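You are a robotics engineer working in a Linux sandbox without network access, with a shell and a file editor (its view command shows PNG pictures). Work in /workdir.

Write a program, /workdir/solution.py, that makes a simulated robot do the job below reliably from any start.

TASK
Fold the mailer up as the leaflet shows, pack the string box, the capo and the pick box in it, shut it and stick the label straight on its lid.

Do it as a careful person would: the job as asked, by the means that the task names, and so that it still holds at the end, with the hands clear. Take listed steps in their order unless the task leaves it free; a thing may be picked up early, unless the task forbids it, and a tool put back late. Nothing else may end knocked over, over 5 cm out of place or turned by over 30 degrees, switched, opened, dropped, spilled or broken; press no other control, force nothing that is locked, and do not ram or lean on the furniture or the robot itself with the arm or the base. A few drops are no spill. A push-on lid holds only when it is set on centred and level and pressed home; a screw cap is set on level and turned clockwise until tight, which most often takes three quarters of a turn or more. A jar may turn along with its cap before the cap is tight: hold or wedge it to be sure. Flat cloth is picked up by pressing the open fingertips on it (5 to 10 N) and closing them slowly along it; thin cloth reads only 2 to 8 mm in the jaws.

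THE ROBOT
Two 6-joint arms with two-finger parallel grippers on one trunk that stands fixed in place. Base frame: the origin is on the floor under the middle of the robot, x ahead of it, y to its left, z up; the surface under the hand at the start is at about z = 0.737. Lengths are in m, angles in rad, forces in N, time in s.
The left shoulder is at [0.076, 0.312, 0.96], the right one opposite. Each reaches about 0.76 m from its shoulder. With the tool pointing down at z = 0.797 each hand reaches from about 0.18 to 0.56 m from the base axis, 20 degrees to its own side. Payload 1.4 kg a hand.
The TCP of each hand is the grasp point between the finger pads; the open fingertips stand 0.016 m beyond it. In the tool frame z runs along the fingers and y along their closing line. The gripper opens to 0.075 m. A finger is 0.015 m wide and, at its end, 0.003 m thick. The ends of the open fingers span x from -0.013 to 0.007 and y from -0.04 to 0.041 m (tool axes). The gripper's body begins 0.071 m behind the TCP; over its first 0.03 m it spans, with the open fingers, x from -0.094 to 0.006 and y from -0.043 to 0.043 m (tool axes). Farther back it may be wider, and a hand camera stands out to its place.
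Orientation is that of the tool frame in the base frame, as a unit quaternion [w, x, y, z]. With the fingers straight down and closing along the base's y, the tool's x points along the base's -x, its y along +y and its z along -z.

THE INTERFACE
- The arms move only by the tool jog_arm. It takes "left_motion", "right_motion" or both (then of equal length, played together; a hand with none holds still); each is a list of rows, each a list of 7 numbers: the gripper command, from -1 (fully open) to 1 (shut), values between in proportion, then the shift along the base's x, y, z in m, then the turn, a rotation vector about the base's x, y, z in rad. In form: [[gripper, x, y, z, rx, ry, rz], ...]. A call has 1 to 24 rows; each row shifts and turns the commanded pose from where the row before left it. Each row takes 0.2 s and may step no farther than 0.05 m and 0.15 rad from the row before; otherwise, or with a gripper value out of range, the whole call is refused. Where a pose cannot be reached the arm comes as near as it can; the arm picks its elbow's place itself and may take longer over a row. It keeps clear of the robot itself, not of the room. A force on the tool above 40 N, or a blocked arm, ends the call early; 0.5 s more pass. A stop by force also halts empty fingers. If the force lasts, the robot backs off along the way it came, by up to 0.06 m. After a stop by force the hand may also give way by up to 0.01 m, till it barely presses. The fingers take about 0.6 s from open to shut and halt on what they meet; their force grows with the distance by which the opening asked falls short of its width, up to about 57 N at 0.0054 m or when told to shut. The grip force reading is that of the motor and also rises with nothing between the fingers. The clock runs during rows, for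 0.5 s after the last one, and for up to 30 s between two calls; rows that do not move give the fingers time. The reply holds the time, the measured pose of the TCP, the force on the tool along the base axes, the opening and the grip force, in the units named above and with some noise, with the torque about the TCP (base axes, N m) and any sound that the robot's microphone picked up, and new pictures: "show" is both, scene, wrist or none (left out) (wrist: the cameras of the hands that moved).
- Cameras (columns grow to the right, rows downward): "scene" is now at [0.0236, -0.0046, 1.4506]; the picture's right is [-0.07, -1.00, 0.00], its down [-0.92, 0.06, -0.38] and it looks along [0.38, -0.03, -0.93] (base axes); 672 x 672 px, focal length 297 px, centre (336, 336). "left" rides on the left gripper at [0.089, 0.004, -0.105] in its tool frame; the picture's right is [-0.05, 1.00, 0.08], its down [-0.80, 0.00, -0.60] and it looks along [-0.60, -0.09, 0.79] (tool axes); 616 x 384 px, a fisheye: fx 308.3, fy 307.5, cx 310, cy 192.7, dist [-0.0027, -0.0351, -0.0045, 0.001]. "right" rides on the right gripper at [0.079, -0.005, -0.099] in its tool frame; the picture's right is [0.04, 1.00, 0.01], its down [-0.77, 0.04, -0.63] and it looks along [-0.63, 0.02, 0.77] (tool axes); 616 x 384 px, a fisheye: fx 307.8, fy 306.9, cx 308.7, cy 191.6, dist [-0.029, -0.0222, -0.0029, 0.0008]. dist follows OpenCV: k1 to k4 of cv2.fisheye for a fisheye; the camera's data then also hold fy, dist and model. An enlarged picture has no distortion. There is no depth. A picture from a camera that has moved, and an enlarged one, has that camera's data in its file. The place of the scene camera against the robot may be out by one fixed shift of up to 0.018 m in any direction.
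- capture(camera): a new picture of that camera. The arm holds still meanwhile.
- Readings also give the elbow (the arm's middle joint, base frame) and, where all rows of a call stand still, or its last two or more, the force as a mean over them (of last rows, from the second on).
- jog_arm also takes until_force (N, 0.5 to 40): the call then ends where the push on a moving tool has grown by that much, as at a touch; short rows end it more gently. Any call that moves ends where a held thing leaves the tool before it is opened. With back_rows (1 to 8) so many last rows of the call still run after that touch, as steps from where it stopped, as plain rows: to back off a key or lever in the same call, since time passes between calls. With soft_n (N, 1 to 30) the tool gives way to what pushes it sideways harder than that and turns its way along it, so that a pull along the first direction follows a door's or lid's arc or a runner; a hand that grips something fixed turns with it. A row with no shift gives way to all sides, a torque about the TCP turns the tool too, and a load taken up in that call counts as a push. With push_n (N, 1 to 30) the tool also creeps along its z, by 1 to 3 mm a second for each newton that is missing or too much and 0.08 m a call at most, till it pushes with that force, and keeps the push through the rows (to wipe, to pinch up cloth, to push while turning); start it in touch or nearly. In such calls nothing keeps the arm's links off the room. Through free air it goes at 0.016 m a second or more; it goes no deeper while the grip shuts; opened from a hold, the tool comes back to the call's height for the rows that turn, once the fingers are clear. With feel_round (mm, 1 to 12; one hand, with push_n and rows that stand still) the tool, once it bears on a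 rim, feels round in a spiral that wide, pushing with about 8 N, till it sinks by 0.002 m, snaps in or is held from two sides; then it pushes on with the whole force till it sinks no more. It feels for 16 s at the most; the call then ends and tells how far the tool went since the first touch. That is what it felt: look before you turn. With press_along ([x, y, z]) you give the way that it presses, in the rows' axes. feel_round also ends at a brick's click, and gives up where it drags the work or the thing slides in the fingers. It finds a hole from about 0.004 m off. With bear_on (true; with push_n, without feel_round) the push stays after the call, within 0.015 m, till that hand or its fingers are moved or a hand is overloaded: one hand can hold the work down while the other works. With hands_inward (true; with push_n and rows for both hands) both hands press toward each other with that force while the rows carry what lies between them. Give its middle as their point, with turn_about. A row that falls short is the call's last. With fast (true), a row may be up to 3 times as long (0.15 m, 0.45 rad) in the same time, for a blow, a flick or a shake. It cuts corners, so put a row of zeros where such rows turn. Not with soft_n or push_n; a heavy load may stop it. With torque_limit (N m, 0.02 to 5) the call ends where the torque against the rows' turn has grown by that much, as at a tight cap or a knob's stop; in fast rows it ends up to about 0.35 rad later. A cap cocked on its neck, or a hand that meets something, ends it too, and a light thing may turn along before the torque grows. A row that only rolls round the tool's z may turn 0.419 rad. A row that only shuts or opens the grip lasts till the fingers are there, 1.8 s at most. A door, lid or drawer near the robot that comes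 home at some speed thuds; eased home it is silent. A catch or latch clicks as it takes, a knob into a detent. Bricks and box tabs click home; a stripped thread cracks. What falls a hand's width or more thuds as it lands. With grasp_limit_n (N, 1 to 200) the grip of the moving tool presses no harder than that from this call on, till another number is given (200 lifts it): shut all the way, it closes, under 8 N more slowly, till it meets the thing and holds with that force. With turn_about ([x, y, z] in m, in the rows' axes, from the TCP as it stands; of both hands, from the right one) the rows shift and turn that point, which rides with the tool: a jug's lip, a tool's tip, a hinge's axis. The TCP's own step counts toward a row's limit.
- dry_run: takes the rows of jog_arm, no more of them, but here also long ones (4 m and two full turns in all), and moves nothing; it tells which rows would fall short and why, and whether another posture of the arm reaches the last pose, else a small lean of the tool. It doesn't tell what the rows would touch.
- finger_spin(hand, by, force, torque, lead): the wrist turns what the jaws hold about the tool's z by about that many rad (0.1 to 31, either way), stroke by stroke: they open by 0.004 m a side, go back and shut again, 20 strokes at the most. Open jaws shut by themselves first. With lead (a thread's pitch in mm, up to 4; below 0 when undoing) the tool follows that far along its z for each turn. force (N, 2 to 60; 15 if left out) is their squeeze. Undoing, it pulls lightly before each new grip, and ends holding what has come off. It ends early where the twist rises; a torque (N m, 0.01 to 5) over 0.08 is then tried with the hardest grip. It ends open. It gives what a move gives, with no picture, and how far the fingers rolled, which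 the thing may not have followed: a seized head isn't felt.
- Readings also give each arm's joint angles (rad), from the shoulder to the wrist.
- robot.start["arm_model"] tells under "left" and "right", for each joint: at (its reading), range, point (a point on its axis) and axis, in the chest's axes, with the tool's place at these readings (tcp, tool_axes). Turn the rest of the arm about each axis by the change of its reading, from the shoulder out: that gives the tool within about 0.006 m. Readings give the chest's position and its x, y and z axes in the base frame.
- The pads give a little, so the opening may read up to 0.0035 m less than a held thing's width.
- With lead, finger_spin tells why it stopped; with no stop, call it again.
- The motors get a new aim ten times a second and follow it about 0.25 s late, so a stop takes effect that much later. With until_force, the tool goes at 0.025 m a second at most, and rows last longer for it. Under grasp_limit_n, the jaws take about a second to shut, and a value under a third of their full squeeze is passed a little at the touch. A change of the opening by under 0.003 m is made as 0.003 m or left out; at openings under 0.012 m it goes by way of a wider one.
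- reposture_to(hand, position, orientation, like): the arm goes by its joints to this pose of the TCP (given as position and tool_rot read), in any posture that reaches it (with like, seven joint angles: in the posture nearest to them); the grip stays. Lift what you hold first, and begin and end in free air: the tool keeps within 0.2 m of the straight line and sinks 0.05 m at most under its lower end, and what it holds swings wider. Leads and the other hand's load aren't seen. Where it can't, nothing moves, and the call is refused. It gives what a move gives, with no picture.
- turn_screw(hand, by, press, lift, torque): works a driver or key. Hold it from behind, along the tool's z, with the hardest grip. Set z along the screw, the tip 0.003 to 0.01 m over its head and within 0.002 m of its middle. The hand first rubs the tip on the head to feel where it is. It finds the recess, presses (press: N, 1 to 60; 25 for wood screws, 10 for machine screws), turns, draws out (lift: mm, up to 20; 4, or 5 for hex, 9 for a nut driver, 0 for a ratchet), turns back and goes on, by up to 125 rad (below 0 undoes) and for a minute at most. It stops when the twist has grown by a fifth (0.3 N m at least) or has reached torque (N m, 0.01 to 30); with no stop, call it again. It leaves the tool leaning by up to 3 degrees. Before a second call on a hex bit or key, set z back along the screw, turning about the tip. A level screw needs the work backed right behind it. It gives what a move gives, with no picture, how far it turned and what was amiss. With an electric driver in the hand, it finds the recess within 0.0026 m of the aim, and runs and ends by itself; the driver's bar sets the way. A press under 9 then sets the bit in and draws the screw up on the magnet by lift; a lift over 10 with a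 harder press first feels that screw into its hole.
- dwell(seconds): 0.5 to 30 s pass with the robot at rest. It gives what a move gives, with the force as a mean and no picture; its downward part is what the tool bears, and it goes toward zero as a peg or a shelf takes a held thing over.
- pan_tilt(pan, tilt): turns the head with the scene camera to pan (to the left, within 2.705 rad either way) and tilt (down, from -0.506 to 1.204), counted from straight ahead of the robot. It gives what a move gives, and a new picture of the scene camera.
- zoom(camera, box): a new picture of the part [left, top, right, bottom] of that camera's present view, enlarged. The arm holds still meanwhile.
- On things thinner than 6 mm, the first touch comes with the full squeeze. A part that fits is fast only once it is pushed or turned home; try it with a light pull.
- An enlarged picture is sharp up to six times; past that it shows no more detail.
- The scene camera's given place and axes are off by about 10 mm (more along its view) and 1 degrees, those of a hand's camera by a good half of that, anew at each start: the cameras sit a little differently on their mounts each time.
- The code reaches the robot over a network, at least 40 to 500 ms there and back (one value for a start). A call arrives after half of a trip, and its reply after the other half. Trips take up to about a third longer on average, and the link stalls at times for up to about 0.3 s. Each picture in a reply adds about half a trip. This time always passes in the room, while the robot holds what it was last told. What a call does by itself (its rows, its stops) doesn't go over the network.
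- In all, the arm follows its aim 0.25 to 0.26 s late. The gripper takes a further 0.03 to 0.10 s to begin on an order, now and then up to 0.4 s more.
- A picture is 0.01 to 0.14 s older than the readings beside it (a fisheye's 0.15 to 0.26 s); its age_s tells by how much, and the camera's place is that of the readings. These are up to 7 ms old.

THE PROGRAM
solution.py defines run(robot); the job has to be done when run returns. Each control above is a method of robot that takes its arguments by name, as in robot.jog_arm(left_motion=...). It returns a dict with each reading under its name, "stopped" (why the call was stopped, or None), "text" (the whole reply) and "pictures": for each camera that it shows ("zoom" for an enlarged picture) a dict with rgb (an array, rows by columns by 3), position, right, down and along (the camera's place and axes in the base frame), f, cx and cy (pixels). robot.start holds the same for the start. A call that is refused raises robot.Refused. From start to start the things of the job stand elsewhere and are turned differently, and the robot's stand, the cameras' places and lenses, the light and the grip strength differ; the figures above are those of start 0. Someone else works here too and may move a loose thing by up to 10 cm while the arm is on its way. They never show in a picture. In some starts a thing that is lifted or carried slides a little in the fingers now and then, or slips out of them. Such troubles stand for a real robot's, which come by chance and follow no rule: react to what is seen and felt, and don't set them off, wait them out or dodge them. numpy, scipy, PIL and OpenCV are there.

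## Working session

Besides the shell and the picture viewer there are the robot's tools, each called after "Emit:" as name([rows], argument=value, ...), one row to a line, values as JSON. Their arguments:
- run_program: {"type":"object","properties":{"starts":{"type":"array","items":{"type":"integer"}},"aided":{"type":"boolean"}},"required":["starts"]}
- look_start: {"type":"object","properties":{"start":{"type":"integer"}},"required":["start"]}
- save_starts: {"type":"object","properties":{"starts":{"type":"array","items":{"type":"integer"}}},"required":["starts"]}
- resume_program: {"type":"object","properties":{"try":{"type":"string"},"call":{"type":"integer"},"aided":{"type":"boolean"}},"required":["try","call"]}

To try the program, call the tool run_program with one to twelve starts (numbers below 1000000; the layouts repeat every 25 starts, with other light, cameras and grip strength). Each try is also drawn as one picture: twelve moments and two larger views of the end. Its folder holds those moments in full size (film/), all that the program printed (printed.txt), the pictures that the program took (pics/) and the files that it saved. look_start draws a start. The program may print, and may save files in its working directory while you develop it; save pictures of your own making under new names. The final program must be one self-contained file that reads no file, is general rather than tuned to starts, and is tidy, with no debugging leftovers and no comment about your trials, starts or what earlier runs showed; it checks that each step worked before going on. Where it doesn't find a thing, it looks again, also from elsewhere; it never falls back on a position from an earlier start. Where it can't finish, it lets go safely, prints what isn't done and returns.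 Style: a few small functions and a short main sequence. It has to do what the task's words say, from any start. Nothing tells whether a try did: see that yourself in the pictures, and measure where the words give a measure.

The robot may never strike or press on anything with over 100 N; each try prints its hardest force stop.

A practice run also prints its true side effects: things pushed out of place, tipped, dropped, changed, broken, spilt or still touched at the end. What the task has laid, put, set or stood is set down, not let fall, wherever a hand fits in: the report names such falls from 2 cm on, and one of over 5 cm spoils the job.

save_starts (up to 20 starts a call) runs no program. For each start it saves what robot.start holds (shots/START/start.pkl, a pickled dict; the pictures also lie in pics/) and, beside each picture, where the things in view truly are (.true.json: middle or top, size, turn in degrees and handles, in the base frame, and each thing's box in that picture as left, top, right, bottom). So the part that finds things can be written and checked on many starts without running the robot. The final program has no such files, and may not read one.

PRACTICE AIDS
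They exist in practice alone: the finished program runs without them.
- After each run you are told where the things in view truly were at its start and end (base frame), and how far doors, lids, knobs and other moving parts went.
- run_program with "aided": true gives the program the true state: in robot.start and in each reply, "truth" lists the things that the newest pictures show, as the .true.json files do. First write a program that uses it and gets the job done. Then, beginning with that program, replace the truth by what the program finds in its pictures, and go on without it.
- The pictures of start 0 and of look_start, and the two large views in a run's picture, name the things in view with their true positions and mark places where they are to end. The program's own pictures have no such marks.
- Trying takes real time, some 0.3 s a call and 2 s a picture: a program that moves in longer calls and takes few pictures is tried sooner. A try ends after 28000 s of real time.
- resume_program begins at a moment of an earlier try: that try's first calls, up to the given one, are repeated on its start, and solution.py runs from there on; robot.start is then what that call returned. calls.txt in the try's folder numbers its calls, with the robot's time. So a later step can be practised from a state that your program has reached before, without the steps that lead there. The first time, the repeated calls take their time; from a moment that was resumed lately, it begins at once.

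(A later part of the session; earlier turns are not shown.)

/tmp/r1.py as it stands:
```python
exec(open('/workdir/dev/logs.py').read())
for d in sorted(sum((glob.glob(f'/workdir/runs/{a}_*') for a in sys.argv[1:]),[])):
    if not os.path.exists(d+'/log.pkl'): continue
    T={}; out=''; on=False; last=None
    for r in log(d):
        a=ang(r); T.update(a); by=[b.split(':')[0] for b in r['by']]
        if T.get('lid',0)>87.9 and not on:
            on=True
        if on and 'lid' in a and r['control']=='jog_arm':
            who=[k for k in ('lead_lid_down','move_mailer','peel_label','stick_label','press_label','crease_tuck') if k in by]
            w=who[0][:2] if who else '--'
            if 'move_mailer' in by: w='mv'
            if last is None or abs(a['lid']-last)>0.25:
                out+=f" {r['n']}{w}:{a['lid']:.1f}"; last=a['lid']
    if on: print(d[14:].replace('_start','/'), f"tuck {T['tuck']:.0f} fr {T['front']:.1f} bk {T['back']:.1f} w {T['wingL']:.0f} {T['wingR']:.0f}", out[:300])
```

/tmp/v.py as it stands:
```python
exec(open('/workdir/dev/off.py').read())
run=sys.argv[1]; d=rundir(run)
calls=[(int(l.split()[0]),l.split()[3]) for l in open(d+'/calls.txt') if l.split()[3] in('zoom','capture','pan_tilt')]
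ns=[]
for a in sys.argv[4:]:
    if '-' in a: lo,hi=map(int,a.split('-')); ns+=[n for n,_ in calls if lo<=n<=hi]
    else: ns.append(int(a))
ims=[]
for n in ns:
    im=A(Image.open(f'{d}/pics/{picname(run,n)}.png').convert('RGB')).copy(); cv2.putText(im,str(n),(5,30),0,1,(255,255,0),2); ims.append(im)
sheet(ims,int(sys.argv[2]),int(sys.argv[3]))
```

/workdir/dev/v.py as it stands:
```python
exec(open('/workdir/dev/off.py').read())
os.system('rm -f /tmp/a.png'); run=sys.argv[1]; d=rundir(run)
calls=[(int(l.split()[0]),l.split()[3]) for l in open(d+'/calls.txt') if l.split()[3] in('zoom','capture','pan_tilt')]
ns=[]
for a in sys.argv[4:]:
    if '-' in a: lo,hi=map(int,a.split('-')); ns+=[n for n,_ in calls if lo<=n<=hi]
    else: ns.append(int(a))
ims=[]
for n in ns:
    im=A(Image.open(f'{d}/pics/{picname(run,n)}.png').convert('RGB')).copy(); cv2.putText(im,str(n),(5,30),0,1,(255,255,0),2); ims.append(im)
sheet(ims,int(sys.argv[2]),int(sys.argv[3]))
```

```bash
cd /workdir && python3 /tmp/r1.py 126 2>&1 | cut -c1-250; python3 /tmp/r2.py 126 2>&1 | cut -c1-250; python3 dev/lids.py 126 2>&1 | cut -c1-250
```

```text
126/104 tuck 88 fr 89.3 bk 91.1 w 88 89  738le:88.3 739le:90.8 756mv:91.5 761mv:91.2 786st:90.3 788st:91.2 789st:90.6 793st:91.1
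126/108 tuck 88 fr 89.3 bk 91.1 w 89 89  861le:88.1 862le:90.9
126/110 tuck 88 fr 89.3 bk 91.1 w 89 89  666le:90.8 709--:91.1
126/114 tuck 89 fr 89.2 bk 91.2 w 89 89  725le:88.5 726le:90.8
126/115 tuck 89 fr 89.3 bk 91.2 w 88 89  668le:89.1 669le:90.8 694pe:73.3 709st:84.3 713st:90.5 714st:90.9 724--:90.5 725--:90.9
126/116 tuck 89 fr 89.1 bk 91.3 w 88 89  812le:88.8 813le:90.9
126/118 tuck 89 fr 89.1 bk 91.3 w 89 89  737le:90.8
126/119 tuck 88 fr 89.4 bk 91.1 w 89 89  736le:88.8 737le:90.8 758--:78.5 772--:77.4 786--:76.9 806st:91.5 818--:90.3 826--:82.2 827--:90.5 828--:91.2
126/120 tuck 88 fr 89.3 bk 91.1 w 89 89  741le:88.6 742le:90.8 766pe:90.0 779st:90.3 782st:91.0
126/121 tuck 88 fr 89.3 bk 91.1 w 89 89  683le:88.3 684le:90.9 706pe:90.4 718st:91.0
126/123 tuck 89 fr 89.1 bk 91.3 w 89 89  760le:88.7 761le:90.8
126/104  rest47 | cr g24 pk143 | DOWN lid13 tuck 83(est -1) w84,84->13.3/83 | DOWN lid13 tuck 83(est -1) w84,84->90.8/89
126/108  rest44 | cr g24 pk140 | DOWN lid15 tuck 80(est -1) w85,86->14.7/80 | DOWN lid15 tuck 80(est -1) w85,86->90.8/89
126/110  rest48 | cr g24 pk147 | DOWN lid13 tuck 85(est -1) w84,85->12.8/85 | DOWN lid13 tuck 85(est -1) w84,85->90.9/89
126/111  rest44 | cr g24 pk145 | DOWN lid16 tuck 82(est -1) w84,84->16.0/82 | DOWN lid16 tuck 82(est -1) w84,84->81.5/96 rest71 | cr g24 pk128 | DOWN lid49 tuck 82(est -1) w87,87->49.3/82 | DOWN lid49 tuck 82(est -1) w87,87->55.3/64 rest64 | cr g20 p
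126/114  rest45 | cr g22 pk140 | DOWN lid14 tuck 81(est -1) w86,83->14.1/81 | DOWN lid14 tuck 81(est -1) w86,83->90.8/89
126/115  rest44 | cr g22 pk154 | DOWN lid15 tuck 90(est -1) w85,85->14.7/90 | DOWN lid15 tuck 90(est -1) w85,85->90.7/90
126/116  rest45 | cr g23 pk149 | DOWN lid14 tuck 86(est -1) w85,83->14.1/86 | DOWN lid14 tuck 86(est -1) w85,83->90.9/89
126/118  rest46 | cr g24 pk146 | DOWN lid16 tuck 82(est -1) w85,84->16.5/82 | DOWN lid16 tuck 82(est -1) w85,84->90.8/89
126/119  rest47 | cr g23 pk148 | DOWN lid12 tuck 86(est -1) w85,85->12.0/86 | DOWN lid12 tuck 86(est -1) w85,85->90.8/89
126/120  rest45 | cr g23 pk146 | DOWN lid15 tuck 84(est -1) w84,85->14.7/84 | DOWN lid15 tuck 84(est -1) w84,85->90.8/89
126/121  rest46 | cr g23 pk146 | DOWN lid15 tuck 84(est -1) w86,85->15.0/84 | DOWN lid15 tuck 84(est -1) w86,85->90.8/89
126/123  rest46 | cr g22 pk145 | DOWN lid16 tuck 84(est -1) w84,85->15.9/84 | DOWN lid16 tuck 84(est -1) w84,85->90.8/89
126/104 696 crea 1/47 4/49 7/53 11/55 15/59 21/59 24/67 26/80 32/98 30/119 23/143 13/83 => 13/83
126/104 714 lead 13/83 15/89 16/109 22/119 28/122 32/123 37/124 42/123 48/122(-3) 51/122(-5) 52/138(-8) 48/138(-6) 48/138(-6) 54/138 59/137 65/136 73/136 77/117 71/101(-7) 78/99(-14) 85/94(-16) 88/91(-16) 91/89(-16) 91/89(-16) => 91/89
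126/108 823 crea 1/44 3/46 7/52 10/57 16/59 21/63 24/75 28/88 34/107(3) 34/120(3) 22/140 15/80 => 15/80
126/108 842 lead 15/80 17/86 20/107 26/117 30/121 34/122 40/122 45/122 50/121(-6) 50/138(-9) 56/138(-9) 65/137(-8) 75/136(-7) 78/116(-4) 70/101(-8) 72/101(-11) 80/98(-21) 88/92(-21) 91/89(-21) 91/89(-22) => 91/89
126/110 620 crea 1/48 3/48 6/55 8/59 13/63 18/64 22/72 25/83 30/104(3) 27/123(4) 22/147(3) 13/85(3) => 13/85
126/110 639 lead 13/85 16/96 16/113 21/125(4) 26/127(4) 30/128(4) 35/128(4) 40/128 44/127(-4) 48/127(-5) 49/127(-5) 50/142(-8) 43/142(-7) 43/142(-7) 50/142(-4) 52/142(-4) 56/142(-4) 63/141(-4) 69/141(-4) 72/127(-3) 76/123(-4) 74/100(-7) 80/98(-17) 88
126/111 616 crea 0/44(4) 3/45(4) 7/49(4) 10/53(4) 14/57(4) 20/57(4) 23/64(4) 26/74(4) 34/83(7) 36/110(7) 36/120(7) 22/145(7) 16/82(7) => 16/82
126/111 635 lead 16/82 18/88 21/108 25/122 29/125 34/126 38/126 42/126 48/126(-5) 49/125(-6) 50/141(-8) 57/141(-8) 67/141(-5) 71/128(-4) 76/124(-5) 75/100(-4) 81/97(-5) 81/97(-5) 81/97(-5) 81/97(-5) 81/97(-5) 81/97(-5) 81/97(-5) 82/96(-5) 82/96(-13) 
126/111 730 crea 56/71 56/77 56/84(7) 52/98(9) 50/105(9) 48/106(9) 47/128(9) 49/82(9) => 49/82
126/111 744 lead 49/82 49/82 54/84 61/87(9) 62/90(14) 68/90(18) 73/90(19) 74/82(20) 76/82(20) 76/82(20) 78/81(23) 80/80(23) 83/72(23) 85/59(23) 86/59(23) 86/58(23) 87/44(23) 55/64(22) => 55/64
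126/111 776 crea 55/64 55/73 56/85(6) 55/87(14) 54/92(15) 53/92(15) 50/108(16) 50/82(16) => 50/82
126/111 790 lead 50/82 50/82 55/83(3) 62/86(10) 62/89(15) 69/87(20) 73/87(20) 73/83(20) 76/82(20) 77/81(20) 77/81(21) 81/78(21) 84/69(21) 86/59(21) 86/58(21) 86/57(21) 86/56(21) 87/41(21) 56/64(20) => 56/64
126/111 851 crea 52/64 52/76 51/91(4) 51/108(4)t3 51/114(4)t5 42/152(5) 48/152(6)t4 48/152(6)t4 47/89(5) => 47/88
126/111 868 lead 47/88 47/88 52/90(5) 60/92(9) 61/92(10) 63/98(12) 67/98(16) 67/98(18) 67/98(19) 67/98(19) 67/99(19) 67/99(19) 67/99(19) 87/40(23) 56/67(20) => 56/67
126/111 896 crea 56/67 56/81 58/91(9) 56/105(7) 55/110(7)t3 48/156(6) 49/92(6) => 49/92
126/111 909 lead 49/92 49/92 52/93 61/96(9) 61/96(9) 62/100(11) 67/100(16) 67/100(18) 67/100(18) 67/100(18) 67/100(18) 67/100(19) 67/100(19) 67/100(19) 67/100(19) 74/85(25) 55/92(22) => 55/92
126/114 680 crea -0/45 2/46 7/47 10/50 14/55 19/57 22/66 27/80 32/95(5) 33/115(5) 25/140(5) 14/81(5) => 14/81
126/114 699 lead 14/81 15/87 16/110(3) 22/117(3) 27/119(3) 32/120(3) 37/120(3) 42/120 48/120 52/119 53/135(-5) 48/135 48/134 55/134 58/134 64/132 72/131 77/115 72/101 74/100(-6) 81/97(-13) 88/91(-13) 91/89(-13) 91/89(-13) => 91/89
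126/115 622 crea 1/44 4/46 7/48 11/53 16/54 22/55 26/66 30/78 38/99 31/122 17/154 15/90 => 15/90
126/115 643 lead 15/90 17/96 18/113 24/124 28/126 33/126 36/127 41/127 46/127(-4) 49/126(-6) 46/143(-8) 44/142(-8) 42/142(-7) 49/144(-7) 53/144(-7) 57/144(-7) 63/144(-7) 69/144(-7) 74/130(-7) 71/107(-8) 75/100(-9) 84/95(-13) 89/91(-13) 91/90(-13) 91/
126/116 773 crea 2/45 4/48 8/51 12/56 16/59 23/60 25/68 29/83 34/103(5) 28/118(5) 20/149(3) 14/86(3) => 14/86
126/116 791 lead 14/86 16/94 17/112 22/124 27/127 31/127 36/128 40/128(-3) 45/127(-5) 48/127(-7) 49/140(-11) 57/140(-11) 68/141(-9) 71/134(-9) 73/130(-5) 70/102(-6) 81/97(-13) 86/93(-13) 89/91(-13) 91/89(-13) 91/89(-13) => 91/89
126/118 695 crea 1/46 3/47 7/52 10/60 14/64 19/68 23/77 27/91 36/110(5) 36/121(5) 18/146(4) 16/82(3) => 16/82
126/118 715 lead 16/82 20/91(3) 19/106(3) 26/119(4) 29/123(4) 33/125(4) 36/125(4) 40/125(4) 45/125 49/124(-5) 50/140(-8) 57/141(-8) 65/141(-5) 74/140(-5) 77/127(-4) 70/102(-6) 77/99(-11) 84/95(-14) 87/92(-14) 91/89(-16) 91/89(-17) => 91/89
126/119 696 crea -0/47 3/49 6/52 10/58 14/61 18/62 22/72 26/86 30/105 26/124(4) 19/148 12/86 => 12/86
126/119 714 lead 12/86 15/94 15/108 19/122 24/124 30/124 34/125 40/124 46/123(-3) 50/122(-6) 52/137(-8) 60/137(-8) 68/136(-6) 73/126(-5) 76/123(-6) 76/100(-5) 83/96(-9) 89/91(-10) 91/89(-11) 91/89(-12) => 91/89
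126/120 700 crea 1/45 4/46 8/49 12/54 16/58 22/62 27/75 34/82(4) 34/115(4) 22/146(4) 15/84(4) => 15/84
126/120 717 lead 15/84 18/93 16/112 23/122 28/123 32/124 37/125 42/125 48/124 51/123(-6) 52/140(-10) 46/139(-8) 46/139(-8) 53/140(-5) 57/140(-5) 63/140(-4) 70/139(-4) 75/128(-5) 75/125(-5) 76/100(-3) 84/95(-8) 89/91(-8) 91/89(-8) 91/89(-8) => 91/89
126/121 643 crea 1/46 4/48 7/52 11/57 15/61 20/62 25/70 29/85 35/104(4) 30/118(4) 23/146(4) 15/84(4) => 15/84
126/121 662 lead 15/84 16/88(3) 19/110(3) 23/123(3) 29/124(3) 33/126(3) 37/126(3) 42/126 46/125(-5) 49/125(-8) 50/137(-11) 58/138(-10) 68/138(-7) 73/127(-6) 76/123(-6) 76/100(-5) 83/96(-11) 88/91(-11) 91/89(-11) 91/89(-11) => 91/89
126/123 717 crea 1/46 4/48 8/49 12/53 16/57 21/60 26/70 31/79 36/104(7) 36/116(7) 22/145(7) 16/84(7) => 16/84
126/123 736 lead 16/84 16/86 19/110 25/120 29/125 33/126 37/126 41/126 47/126(-6) 48/126(-8) 50/141(-10) 44/141(-9) 44/141(-9) 50/141(-6) 54/142(-6) 60/142(-6) 68/142(-6) 71/128(-6) 78/122(-7) 80/98(-4) 83/96(-8) 89/91(-8) 91/89(-8) 91/89(-8) => 91/8
```

```bash
cd /workdir && python3 dev/lg.py runs/126_start111 634 720 lr lid tuck wingL wingR front back 2>&1 | cut -c1-250; sed -n 660,668p runs/126_start111/calls.txt | cut -c1-150
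```

```text
Traceback (most recent call last):
  File "/workdir/dev/lg.py", line 3, in <module>
    d=rundir(sys.argv[1]); a,b=int(sys.argv[2]),int(sys.argv[3]); hs=[h for h in HANDS if h[0] in sys.argv[4]]; f=open(d+'/log.pkl','rb'); last=None
  File "/workdir/m.py", line 6, in rundir
    return sorted(glob.glob('runs/'+x+'*'))[-1] if not os.path.isdir('runs/'+x) else 'runs/'+x
           ~~~~~~~~~~~~~~~~~~~~~~~~~~~~~~~~^^^^
IndexError: list index out of range
660 1386.4 s jog_arm
661 1388.1 s jog_arm
662 1393.1 s jog_arm
663 1393.3 s zoom
664 1395.4 s zoom
665 1395.8 s zoom
666 1396.7 s zoom
667 1397.0 s zoom
668 1397.4 s zoom
```

```bash
cd /workdir && ./tr 126_start111 470 662 | cut -c1-220
```

```text
482 done F6/2 
485 slot True [52. -6. 11.] yaw 89 tilt 0
487 - packing 1
487 pick capo l off 0 gap 66 [-325 56 11] t35@-2 c@-2
502 done F3/1 
505 slot True [-1. -0. 12.] yaw 90 tilt 0
506 - packing 2
506 pick pick box l off 0 gap 64 [-334 143 11] t28@-36 c@-3
524 done F3/1 
527 slot True [-57. -11. 11.] yaw 91 tilt 0
528 - squaring the mailer up 0
528 MOVE to (0.390 -0.000 -90) 
539 done F10/11 err [-11 3 -4] 
544 done F2/4 
545 - lid's right wing 0
556 peak err [-10 -1 -1] TILT 2 back=89 lid=-0 tuck=-8 wingR=145
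557 done F11/3 err [-9 0 -1] tuck=-1 wingR=84
561 - lid's left wing 0
561 plan 13 1s l[-148 61 176] t40@-180 c@-179 | r[93 99 69] t52@1 c@-89
572 peak err [-12 -7 7] TILT 2 tuck=-10 wingL=145
573 done F3/11 err [-5 -3 4] tuck=-1 wingL=84
577 - lid's tuck flap 0
589 peak err [-12 0 1] lid=1 tuck=79
590 done F2/12 err [-10 -1 0] tuck=44
596 - shutting the lid 0
596 here inf -> goal (0.35 -0.00 -90) dislike 1
596 MOVE to (0.350 -0.000 -90) 
604 done F6/6 err [-5 0 -2] 
628 peak err [-7 -1 -1] lid=22 tuck=145
629 done F7/11 err [-7 -1 -1] lid=16 tuck=82
634 flush False lid None ~18
634 - shutting the lid 1
660 peak err [ 5 0 -1] lid=82 tuck=96 wingL=89 wingR=89
661 done F26/3 err [13 -5 -1] 
```

```bash
cd /workdir && python3 dev/lg.py 126_start111 634 720 lr lid tuck wingL wingR front back 2>&1 | cut -c1-230 | awk 'NR<=30 || NR>=58'; python3 dev/v.py 126_start111 3 600 663 664 665 666 692 717
```

```text
634     wingL=84.2 box[-1 1 2 -1 t0] 
635 travel  l[-30 27 219] e[-2 0 -1] F[-1 -2 0] g42 r[476 -180 213] e[-1 -1 0] F[1 1 0] g75 lid=16.0 tuck=81.9 wingL=84.2 wingR=84.2 back=90.7 box[-1 1 2 -1 t0] 
637 lead_lid_d  l[-6 17 164] e[0 1 -4] F[-1 1 2] g42 r[476 -180 213] e[-1 -1 0] F[1 -1 0] g75 lid=18.3 tuck=88.4 wingL=84.2 wingR=84.2 front=89.5 back=90.7 box[1 2 2 -1 t0] 
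638 settle  l[-6 17 160] e[0 1 -1] F[0 1 2] g42 r[476 -180 213] e[-1 -1 0] F[1 1 1] g75 lid=18.8 tuck=94.7 wingL=84.2 wingR=84.2 front=89.5 back=90.7 box[1 2 2 -1 t0] 
639 track  l[-2 13 149] e[2 3 -3] F[0 -1 2] g42 r[476 -180 213] e[-1 -1 0] F[0 0 0] g75 lid=21.0 tuck=108.2 wingL=84.2 wingR=84.2 front=89.5 back=90.7 box[1 2 2 -1 t0] 
640 track  l[1 8 135] e[-1 1 4] F[0 0 2] g39 r[476 -180 213] e[-1 -1 0] F[0 -1 0] g75 lid=25.0 tuck=122.5 wingL=84.2 wingR=84.2 front=89.5 back=90.7 box[1 3 2 -1 t0] 
641 track  l[2 2 130] e[-2 -3 0] F[0 1 2] g39 r[476 -180 213] e[-1 -1 0] F[1 0 0] g75 lid=28.8 tuck=125.2 wingL=84.2 wingR=84.2 front=89.5 back=90.8 box[1 3 2 -1 t0] 
642 track  l[2 -5 123] e[-2 -5 -2] F[-1 0 3] g39 r[476 -180 213] e[-1 -1 0] F[1 0 0] g75 lid=33.5 tuck=126.0 wingL=84.2 wingR=84.3 front=89.5 back=91.1 box[1 3 2 -1 t0] 
643 track  l[2 -10 117] e[-2 -6 -3] F[-1 1 2] g39 r[476 -180 213] e[-1 -1 0] F[0 0 0] g75 lid=37.5 tuck=126.3 wingL=85.3 wingR=85.6 front=89.5 back=91.4 box[1 3 2 -1 t0] 
644 track  l[3 -17 111] e[-3 -6 -2] F[1 3 2] g39 r[476 -180 213] e[-1 -1 0] F[0 -1 0] g75 lid=42.5 tuck=126.1 wingL=86.4 wingR=86.6 front=89.5 back=91.4 box[2 2 2 -1 t0] 
645 track  l[3 -28 104] e[-3 -1 -1] F[0 1 3] g39 r[476 -180 213] e[-1 -1 0] F[1 0 0] g75 lid=47.7 tuck=125.6 wingL=87.4 wingR=87.4 front=89.5 back=91.4 box[2 -5 2 0 t0] 
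646 track  l[2 -30 103] e[-2 0 -1] F[0 2 2] g39 r[476 -180 213] e[-1 -1 0] F[0 -1 -1] g75 lid=48.9 tuck=125.1 wingL=87.5 wingR=87.5 front=89.5 back=91.4 box[1 -6 2 0 t0] 
647 lead_lid_d  l[1 -27 103] e[-1 2 0] F[-1 0 5] g28 r[476 -180 213] e[-1 -1 0] F[0 -1 0] g75 lid=50.1 tuck=141.0 wingL=87.6 wingR=87.6 front=89.5 back=91.4 box[1 -8 2 1 t0] 
648 track  l[2 -33 94] e[-2 4 -3] F[-2 -3 4] g28 r[476 -180 213] e[-1 -1 0] F[0 0 0] g75 lid=57.3 tuck=141.0 wingL=87.8 wingR=87.8 front=89.5 back=91.4 box[1 -8 2 1 t0] 
649 track  l[2 -34 80] e[-2 0 -2] F[-1 0 4] g28 r[476 -180 213] e[-1 -1 0] F[1 1 0] g75 lid=67.4 tuck=141.0 wingL=88.2 wingR=88.2 front=89.5 back=91.4 box[2 -5 2 1 t0] 
650 track  l[2 -37 72] e[-2 0 -2] F[1 -1 2] g36 r[476 -180 213] e[-1 -1 0] F[0 0 0] g75 lid=71.0 tuck=128.5 wingL=88.3 wingR=88.3 front=89.5 back=91.4 box[1 -4 2 1 t0] 
651 track  l[1 -41 70] e[-1 -1 3] F[1 -1 3] g36 r[476 -180 213] e[-1 -1 0] F[0 0 0] g75 lid=76.2 tuck=124.2 wingL=88.4 wingR=88.4 front=89.5 back=91.4 box[1 -5 2 1 t0] 
652 track  l[0 -48 72] e[0 -2 1] F[1 1 3] g61 r[476 -180 213] e[-1 -1 0] F[1 0 -1] g75 lid=75.0 tuck=100.4 wingL=88.4 wingR=88.4 front=89.5 box[0 -4 2 1 t0] 
653 track  l[-1 -51 68] e[1 -6 0] F[-1 1 3] g61 r[476 -180 213] e[-1 -1 0] F[0 0 1] g75 lid=80.9 tuck=97.3 wingL=88.6 wingR=88.6 front=89.5 back=91.4 box[0 -5 2 1 t0] 
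654 track  l[0 -52 68] e[0 -6 -2] F[-1 1 5] g61 r[476 -180 213] e[-1 -1 0] F[0 0 0] g75  
655 track  l[0 -52 67] e[0 -6 -9] F[-2 0 10] g60 r[476 -180 213] e[-1 -1 0] F[0 1 0] g75 lid=81.0 tuck=97.2 wingL=88.6 wingR=88.6 front=89.5 back=91.4 box[0 -5 2 1 t0] 
656 track  l[0 -52 67] e[0 -6 -9] F[-5 -1 12] g60 r[476 -180 213] e[-1 -1 0] F[0 0 0] g75 lid=81.0 tuck=97.2 wingL=88.6 wingR=88.6 front=89.5 box[0 -5 2 1 t0] 
657 track  l[1 -52 66] e[-1 -6 -9] F[-6 -2 14] g60 r[476 -180 213] e[-1 -1 0] F[-1 1 0] g75  
658 track  l[1 -52 66] e[-1 -6 -9] F[-6 -3 17] g60 r[476 -180 213] e[-1 -1 0] F[0 0 1] g75 lid=81.1 tuck=97.2 wingL=88.6 wingR=88.6 front=89.5 box[0 -5 2 1 t0] 
659 track  l[1 -52 66] e[-1 -6 -8] F[-7 -3 18] g60 r[476 -180 213] e[-1 -1 0] F[0 -1 0] g75 lid=81.2 tuck=97.1 wingL=88.6 wingR=88.6 front=89.5 box[0 -5 2 1 t0] 
660 lead_lid_d  l[-2 -51 62] e[2 -7 -4] F[-7 -3 25] g60 r[476 -180 213] e[-1 -1 0] F[0 0 1] g75 lid=82.4 tuck=95.7 wingL=88.6 wingR=88.6 front=89.5 box[0 -5 2 1 t0] 
661 lead_lid_d  l[2 -58 124] e[-2 0 3] F[0 0 -1] g60 r[476 -180 213] e[-1 -1 0] F[0 0 0] g75 lid=81.5 tuck=96.5 wingL=88.6 wingR=88.6 front=89.5 box[-5 -13 2 1 t0] 
662 travel  l[-488 -121 210] e[-4 0 3] F[0 0 1] g75 r[476 -180 213] e[-1 -1 0] F[1 0 0] g75 wingL=88.6 box[-5 -13 2 1 t0] 
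664     wingL=88.6 box[0 1 2 -0 t0] 
666     wingL=88.6 box[-1 1 2 -0 t0] 
703 stick_labe  l[-650 -128 211] e[-3 -2 2] F[-1 0 0] g75 r[16 -21 74] e[1 -6 -12] F[1 0 4] g0 lid=83.6 tuck=67.3 wingL=88.6 wingR=88.6 front=90.1 back=91.0 box[-1 6 2 -2 t0] 
704 travel  l[-59 117 190] e[-2 2 0] F[1 1 -1] g0 r[17 -21 74] e[0 -6 -12] F[1 -1 4] g0 lid=83.6 tuck=67.3 wingL=88.6 wingR=88.6 front=90.1 back=91.2 box[-1 6 2 -2 t0] 
705 travel  l[18 26 77] e[-1 -1 -2] F[0 1 0] g0 r[16 -21 74] e[1 -5 -12] F[0 -1 3] g0  
706 take_hold  l[18 26 77] e[-1 -1 -2] F[-1 -1 0] g0 r[16 -21 74] e[1 -5 -12] F[1 -1 3] g0  
707 settle  l[18 26 75] e[-1 -1 0] F[0 0 0] g0 r[16 -21 74] e[1 -5 -12] F[1 -1 3] g0  
708 take_hold  l[23 30 68] e[-6 -5 -14] F[1 -1 2] g0 r[16 -21 74] e[1 -5 -12] F[1 -1 3] g0 lid=83.6 tuck=67.3 wingR=88.6 front=90.1 back=91.3 box[-1 6 2 -2 t0] 
709 take_hold  l[23 31 64] e[-6 -6 -7] F[-1 -2 8] g0 r[17 -21 72] e[0 -5 -10] F[-2 -1 3] g0 lid=84.2 tuck=64.5 wingR=88.7 front=90.3 back=91.4 box[-1 6 2 -2 t0] 
710 stick_labe  l[22 31 65] e[-5 -6 -8] F[0 -1 6] g0 r[18 -21 72] e[-1 -2 -5] F[-1 -2 2] g12 lid=84.6 tuck=63.0 wingR=88.7 front=90.5 back=91.4 box[-1 5 2 -2 t0] 
711 stick_labe  l[22 31 64] e[-5 -6 -7] F[0 -1 8] g0 r[20 -69 92] e[-3 2 5] F[0 0 0] g12 lid=84.9 tuck=62.3 wingL=88.7 wingR=88.7 front=90.9 back=91.4 box[-1 5 2 -2 t0] 
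712 let_go  l[26 30 70] e[-9 -5 -16] F[3 2 2] g0 r[21 -69 92] e[-4 2 5] F[1 0 -1] g12 lid=80.7 tuck=63.5 wingL=88.6 wingR=88.6 front=90.9 back=91.4 box[-1 5 2 -2 t0] 
713 let_go  l[22 27 79] e[-5 -2 -4] F[0 0 0] g0 r[21 -69 92] e[-4 2 5] F[1 0 0] g12 lid=68.9 tuck=63.6 wingL=88.2 wingR=88.2 front=90.8 back=91.4 box[-1 5 2 -2 t0] 
714 travel  l[-635 -62 265] e[-2 -1 2] F[0 0 0] g75 r[307 -239 203] e[-1 1 2] F[1 1 1] g75 tuck=70.6 wingR=87.8 box[1 6 2 -0 t0] 
715 travel  l[-650 -131 214] e[-4 0 -1] F[0 1 0] g75 r[305 -271 213] e[0 0 0] F[0 -1 0] g75  
717     tuck=70.6 wingR=87.8 box[-1 1 2 0 t0] 
720 travel  l[-126 110 20] e[-2 -1 -1] F[1 1 1] g0 r[-39 -56 168] e[-1 1 1] F[0 0 0] g55 lid=56.2 tuck=70.6 wingL=87.8 front=90.7 back=91.2 box[-1 1 2 0 t0] 
```

View /tmp/a.png

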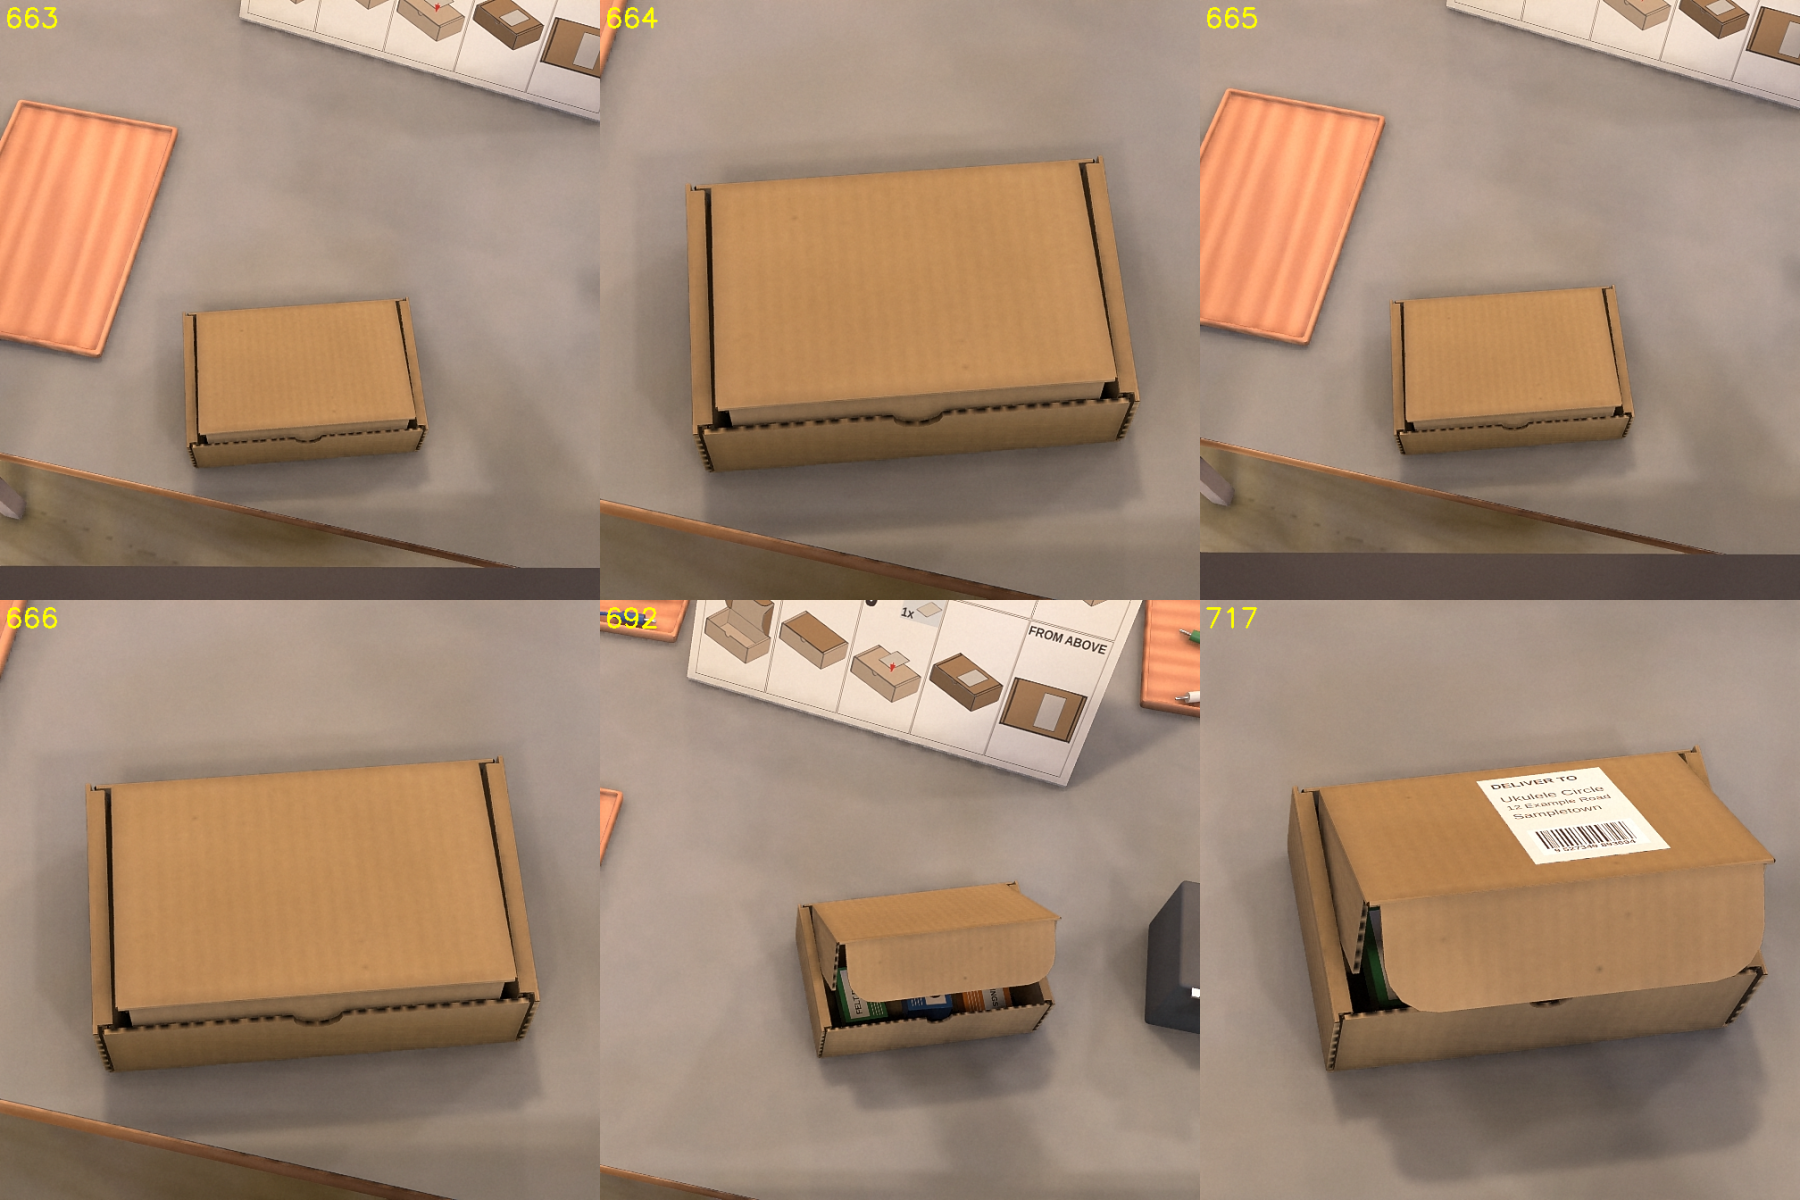

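```bash
cd /workdir && cat src/j_pack.py; for s in 104 108 110 111 114 115 116 118 119 120 121 123; do echo "$s $(./tr 126_start$s | grep 'slot ' | tr '\n' ';' | cut -c1-250)"; done
```

```text
# ---------------------------------------------------------------- packing

SLOT = {"string box": 52, "capo": -2, "pick box": -54}      # where each thing goes, along u (mm)


def pick_options(thing):
    """Ways to take a thing by its sides; off its middle or with a narrow opening they need less room."""
    middle, axes, half = thing
    for quarter, lean, side, along, spare in product(range(4), (-30, -15, 0, 15, 25, 35), (0, -7, 7, -14, 14), (0, -0.45, 0.45), (26, 12)):
        width, base = 2 * half[1 - quarter % 2], axes @ rot(UP * quarter * np.pi / 2)
        grip = Pose(middle + base @ [along * half[quarter % 2], 0, 0.007 - half[2]], rot(base[:, 0] * rad(side)) @ base @ rot([0, -rad(lean), 0]) @ DOWN)
        ready = grip.moved(gap=min(width + spare / 1000, OPEN))
        if width < 0.063:
            yield (lean / 25) ** 2 + (side / 5) ** 2 + 3 * (quarter % 2) + 15 * abs(along) + (26 - spare) / 3, Way(
                near=[ready.moved(UP * h) for h in (0.075, 0.022)], take=[ready, grip], lift=[grip.moved(UP * h) for h in (0.025, 0.085)])


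def place_options(rig, thing, grip, u):
    """Ways to set a thing that is held in this grip down in the mailer, its length from front to back."""
    across, level = np.arctan2(*(rig.way(0, 1) @ thing.axes)[1::-1]), unit(grip.R[:, 1] * LEVEL)
    width, upright = 2 * thing.half @ np.abs(level @ thing.axes), rot(np.cross(grip.R[:, 1], level)) @ grip.R
    for v, turn in product((4, -4, -12), (rot(UP * across), rot(UP * (across + np.pi)))):
        place = Pose(rig.at(u, v, CARD + 7 + abs(u) / 25) + turn @ (grip.p - thing.middle) * LEVEL, rot(rig.way(0, -1) * u / 440) @ turn @ upright)
        if v - thing.half[0] * 1000 > -48:
            yield (4 - v) / 10, Way(near=[place.moved(UP * h) for h in (0.08, 0.026)], lower=[place],
                                    leave=[place.moved(UP * h, gap=width + 0.007) for h in (0, 0.07)])


def packing_plans(rig, name):
    """Costs, hands and ways to take a thing so that it can be set down in the mailer, where that is now or after a move."""
    things, card, plans = rig.obstacles, rig.world.card(), []
    rig.obstacles, picks = {k: things[k] for k in things if k not in (name, "tray")}, list(pick_options(things[name]))
    for hand in HANDS:
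        costs, (R, t) = rig.rate(hand, picks, card)[0], motion(rig.world.place(), FOR_SIDES - [0, 0.08 * SIDE[hand], 0])
        for k in np.argsort(costs)[:min(150, np.isfinite(costs).sum())]:
            places = list(place_options(rig, things[name], picks[k][1].take[1], SLOT[name]))
            elsewhere = rig.rate(hand, [(dislike + 15, way.carried(R, t)) for dislike, way in places], card @ R.T + t)[0].min()
            plans.append((costs[k] + min(rig.rate(hand, places, card)[0].min(), elsewhere, 200), hand, picks[k][1]))
    rig.obstacles = things
    return plans


def check_grip(rig, hand):
    if rig.gap(hand) < 0.015:
        raise Trouble("the fingers are empty")


def pick_up(rig, name, hand, way):
    """Take a thing, if the hand's camera sees it where it was; gives the way that the hand took."""
    thing = rig.obstacles[name]
    rig.travel({hand: way[0]})
    seen = find_item(name, rig.view(hand), thing.middle * LEVEL + rig.at(0, 0) * UP, 0.08)
    make_sure(rig, is_near(seen, thing), thing.middle)
    way = way.carried(np.eye(3), ((seen or thing).middle - thing.middle) * LEVEL)
    rig.move({hand: way.near})
    rig.settle(hand)
    rig.move({hand: way.take[:1]}, step=0.012)
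    if rig.miss(hand)[2] < -0.01:
        raise Trouble("a finger comes down on something")
    rig.move({hand: way.take[1:]}, wait=6, grasp_limit_n=10)
    rig.move({hand: way.lift}, step=0.02)
    check_grip(rig, hand)
    return way


def put_one_in(rig):
    """Pack the next thing, or a later one if that is much easier to take."""
    plans = [(cost + 6 * k, name, hand, way) for k, name in enumerate(SLOT) if name in rig.obstacles for cost, hand, way in packing_plans(rig, name)]
    if not plans:
        raise Trouble("no hand reaches what is left")
    _, name, hand, pick = min(plans, key=lambda plan: plan[0])
    thing = rig.obstacles[name]
    place = make_room(rig, lambda: {hand: (list(place_options(rig, thing, pick.take[1], SLOT[name])), rig.world.card())}, FOR_SIDES)[hand]
    pick = pick_up(rig, name, hand, pick)
    try:
        rig.travel({hand: place[0]}, thing.half[0])
        check_mailer(rig)
    except Trouble:
        rig.travel({hand: pick[-1]}, thing.half[0])
        rig.move({hand: pick[::-1]}, step=0.012)
        raise
    rig.move({hand: place.near}, step=0.02)
    rig.settle(hand)
    check_grip(rig, hand)
    rig.move({hand: place.lower}, step=0.01)
    rig.move({hand: place.leave}, step=0.015)
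    rig.obstacles[name] = thing._replace(middle=place.lower[0].p)


def shows_in_slot(rig, name, view):
    """Whether a thing's colour stands out at its place in the mailer."""
    slot = A([rig.at(SLOT[name] + u, v, 22) for u, v in product(range(-24, 25, 2), repeat=2)])
    low, high = np.percentile(sample(tint(name, view), view.project(slot)), (7, 93))
    return high > max(0.03, low + 0.28)


def pack(rig):
    things = rig.obstacles

    def all_are_in(_):
        look(rig)
        view = rig.close_view(rig.at(0, 0), 0.15)
        for name in [name for name in SLOT if name in things]:
            if shows_in_slot(rig, name, view):
                del things[name]
            else:
                things[name] = locate(rig, name, things[name].middle)
        return not things.keys() & SLOT
    all_are_in(0)
    persist(rig, "packing", lambda _: put_one_in(rig), all_are_in, 10)
    rig.world.packed = True
104 563 slot True [54. 4. 11.] yaw 91 tilt 0;583 slot True [-2. 2. 12.] yaw 90 tilt 0;604 slot True [-55. -5. 12.] yaw 90 tilt 0;
108 670 slot True [53. -4. 11.] yaw 90 tilt 0;706 slot True [-2. 1. 13.] yaw 90 tilt 0;747 slot True [-54. -11. 11.] yaw 90 tilt 0;
110 505 slot True [51. -8. 11.] yaw 89 tilt 0;524 slot True [-3. 1. 12.] yaw 90 tilt 0;547 slot True [-58. -6. 12.] yaw 90 tilt 0;
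111 485 slot True [52. -6. 11.] yaw 89 tilt 0;505 slot True [-1. -0. 12.] yaw 90 tilt 0;527 slot True [-57. -11. 11.] yaw 91 tilt 0;
114 543 slot True [54. 1. 12.] yaw 90 tilt 0;563 slot True [-1. 2. 13.] yaw 90 tilt 0;581 slot True [-53. -14. 12.] yaw 90 tilt 0;
115 493 slot True [52. 3. 11.] yaw 90 tilt 0;513 slot True [-3. -2. 13.] yaw 90 tilt 0;534 slot True [-55. -14. 12.] yaw 90 tilt 0;
116 652 slot True [53. -8. 13.] yaw 91 tilt 0;675 slot True [-0. 1. 13.] yaw 90 tilt 0;693 slot True [-53. -13. 12.] yaw 91 tilt 0;
118 520 slot True [52. -8. 12.] yaw 90 tilt 0;554 slot True [-4. -2. 13.] yaw 91 tilt 0;595 slot True [-53. -9. 12.] yaw 90 tilt 0;
119 504 slot True [52. 2. 12.] yaw 89 tilt 0;526 slot True [-2. 4. 13.] yaw 89 tilt 0;558 slot True [-55. 5. 11.] yaw 89 tilt 0;
120 585 slot True [53. -4. 11.] yaw 90 tilt 0;606 slot True [-1. 3. 13.] yaw 90 tilt 0;627 slot True [-55. -11. 12.] yaw 92 tilt 0;
121 506 slot True [52. -0. 12.] yaw 90 tilt 0;542 slot True [-1. 1. 12.] yaw 90 tilt 0;561 slot True [-54. -1. 12.] yaw 90 tilt 0;
123 561 slot True [54. -5. 10.] yaw 89 tilt 0;584 slot True [-2. -6. 13.] yaw 89 tilt 0;617 slot True [-54. -18. 11.] yaw 89 tilt 0;
```

```bash
cd /workdir && cat dev/logs.py | head -80; grep -n "ITEMS\|SIZES" src/f_find.py | head; cat /tmp/r9.py
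```

```text
exec(open('/workdir/dev/off.py').read())
print=builtins.print
def log(d):
    out=[]
    with open(d+'/log.pkl','rb') as f:
        while True:
            try: out.append(pickle.load(f))
            except Exception: return out
def ang(r):
    T=r['now'].get('truth') or []; T=T['things'] if isinstance(T,dict) else T
    return {SHORT[k['name'][7:]]:k['now'] for k in T if k['name'].startswith('mailer') and 'now' in k}
def at_call(run,n):
    d=rundir(run); rig=load(run,max(m for m in (int(f.split('_')[-1][:-4]) for f in glob.glob(d+'/mark_*')) if m<=n)); r=[r for r in log(d) if r['n']==n][0]
    rig.now.update(r['now']); rig.world.x=r['x'].copy(); rig.goal={h:Pose(*g) for h,g in r['goal'].items()}; return rig,r
def nearest(rig,h):
    p,R=_pose(rig,h); out=[]
    for name,(Q,t) in rig.world.panels().items():
        X=(PANEL_POINTS[name]@Q.T+t-p)@R
        d=[np.linalg.norm(np.maximum(np.maximum(b.min(0)-X,X-b.max(0)),0),axis=1).min() for b in hand_blocks(rig.gap(h))]
        if min(d)<.012: out.append('%s %.0f/b%d'%(name,min(d)*1000,np.argmin(d)))
    c=rig.arms[h].balls(rig.arms[h].inverse(p,R)[None],A([rig.gap(h)]))[0]
    for name,b in rig.obstacles.items():
        D=b.distance(c)-RADII
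        if D.min()<.02: out.append('%s %.0f/%d'%(name,D.min()*1000,D.argmin()))
    return describe(rig,Pose(p,R))+' '+' '.join(out)
6:ITEMS = {"string box": ((0.086, 0.043, 0.020), [(1, -1, 0), (0.6, 0, -0.6)]),
62:    return (np.log(view.rgb + 8.0) @ A(ITEMS[name][1]).T).min(2)
67:    (*size, height), colour, found = ITEMS[name][0], tint(name, view), [(0, None)]
112:    for name in ITEMS:
exec(open('/workdir/dev/logs.py').read())
for d in sorted(sum((glob.glob(f'/workdir/runs/{a}_*') for a in sys.argv[1:]),[])):
    if not os.path.exists(d+'/log.pkl'): continue
    L=log(d); TT={}; out=''
    for k,r in enumerate(L):
        t=r['now'].get('truth') or []; t=t['things'] if isinstance(t,dict) else t
        by=[b.split(':')[0] for b in r['by']]
        for h in HANDS:
            if by[-1]=='pick_up' and r['control']=='jog_arm' and r['goal'][h][2]==0 and L[k-1]['goal'][h][2]>0.02:
                p=r['pose'][h][0]; n=min(ITEMS,key=lambda n:np.linalg.norm(A(TT[n]['centre'])-p)); z0=TT['mailer']['centre'][2]-.0014
                g=lambda j:f"{L[j]['now'][h+'_finger_gap']*1000:.1f}/{L[j]['now'][h+'_finger_force']:.0f}N"+('!' if L[j]['now']['stopped'] else '')
                bad=any(L[j]['now'].get('stopped') or L[j]['now'].get(h+'_finger_gap',1)<.015 for j in range(k,k+4))
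                if bad or os.environ.get('ALL'): print(d[14:].replace('_start','/'),r['n'],n,h[0],'w%.0f'%(min(TT[n]['size'][:2])*1000),'z%.0f'%((p[2]-z0)*1000),'ez%.0f'%((r['goal'][h][0]-p)[2]*1000),'Fz%.0f'%r['now'][h+'_wrist_force'][2],'off',((p-TT[n]['centre'])@rot(UP*rad(TT[n]['yaw']))*1000).round(),*[g(j) for j in range(k,k+3)],'BAD'*bad)
        for x in t: TT[x['name']]=x
```

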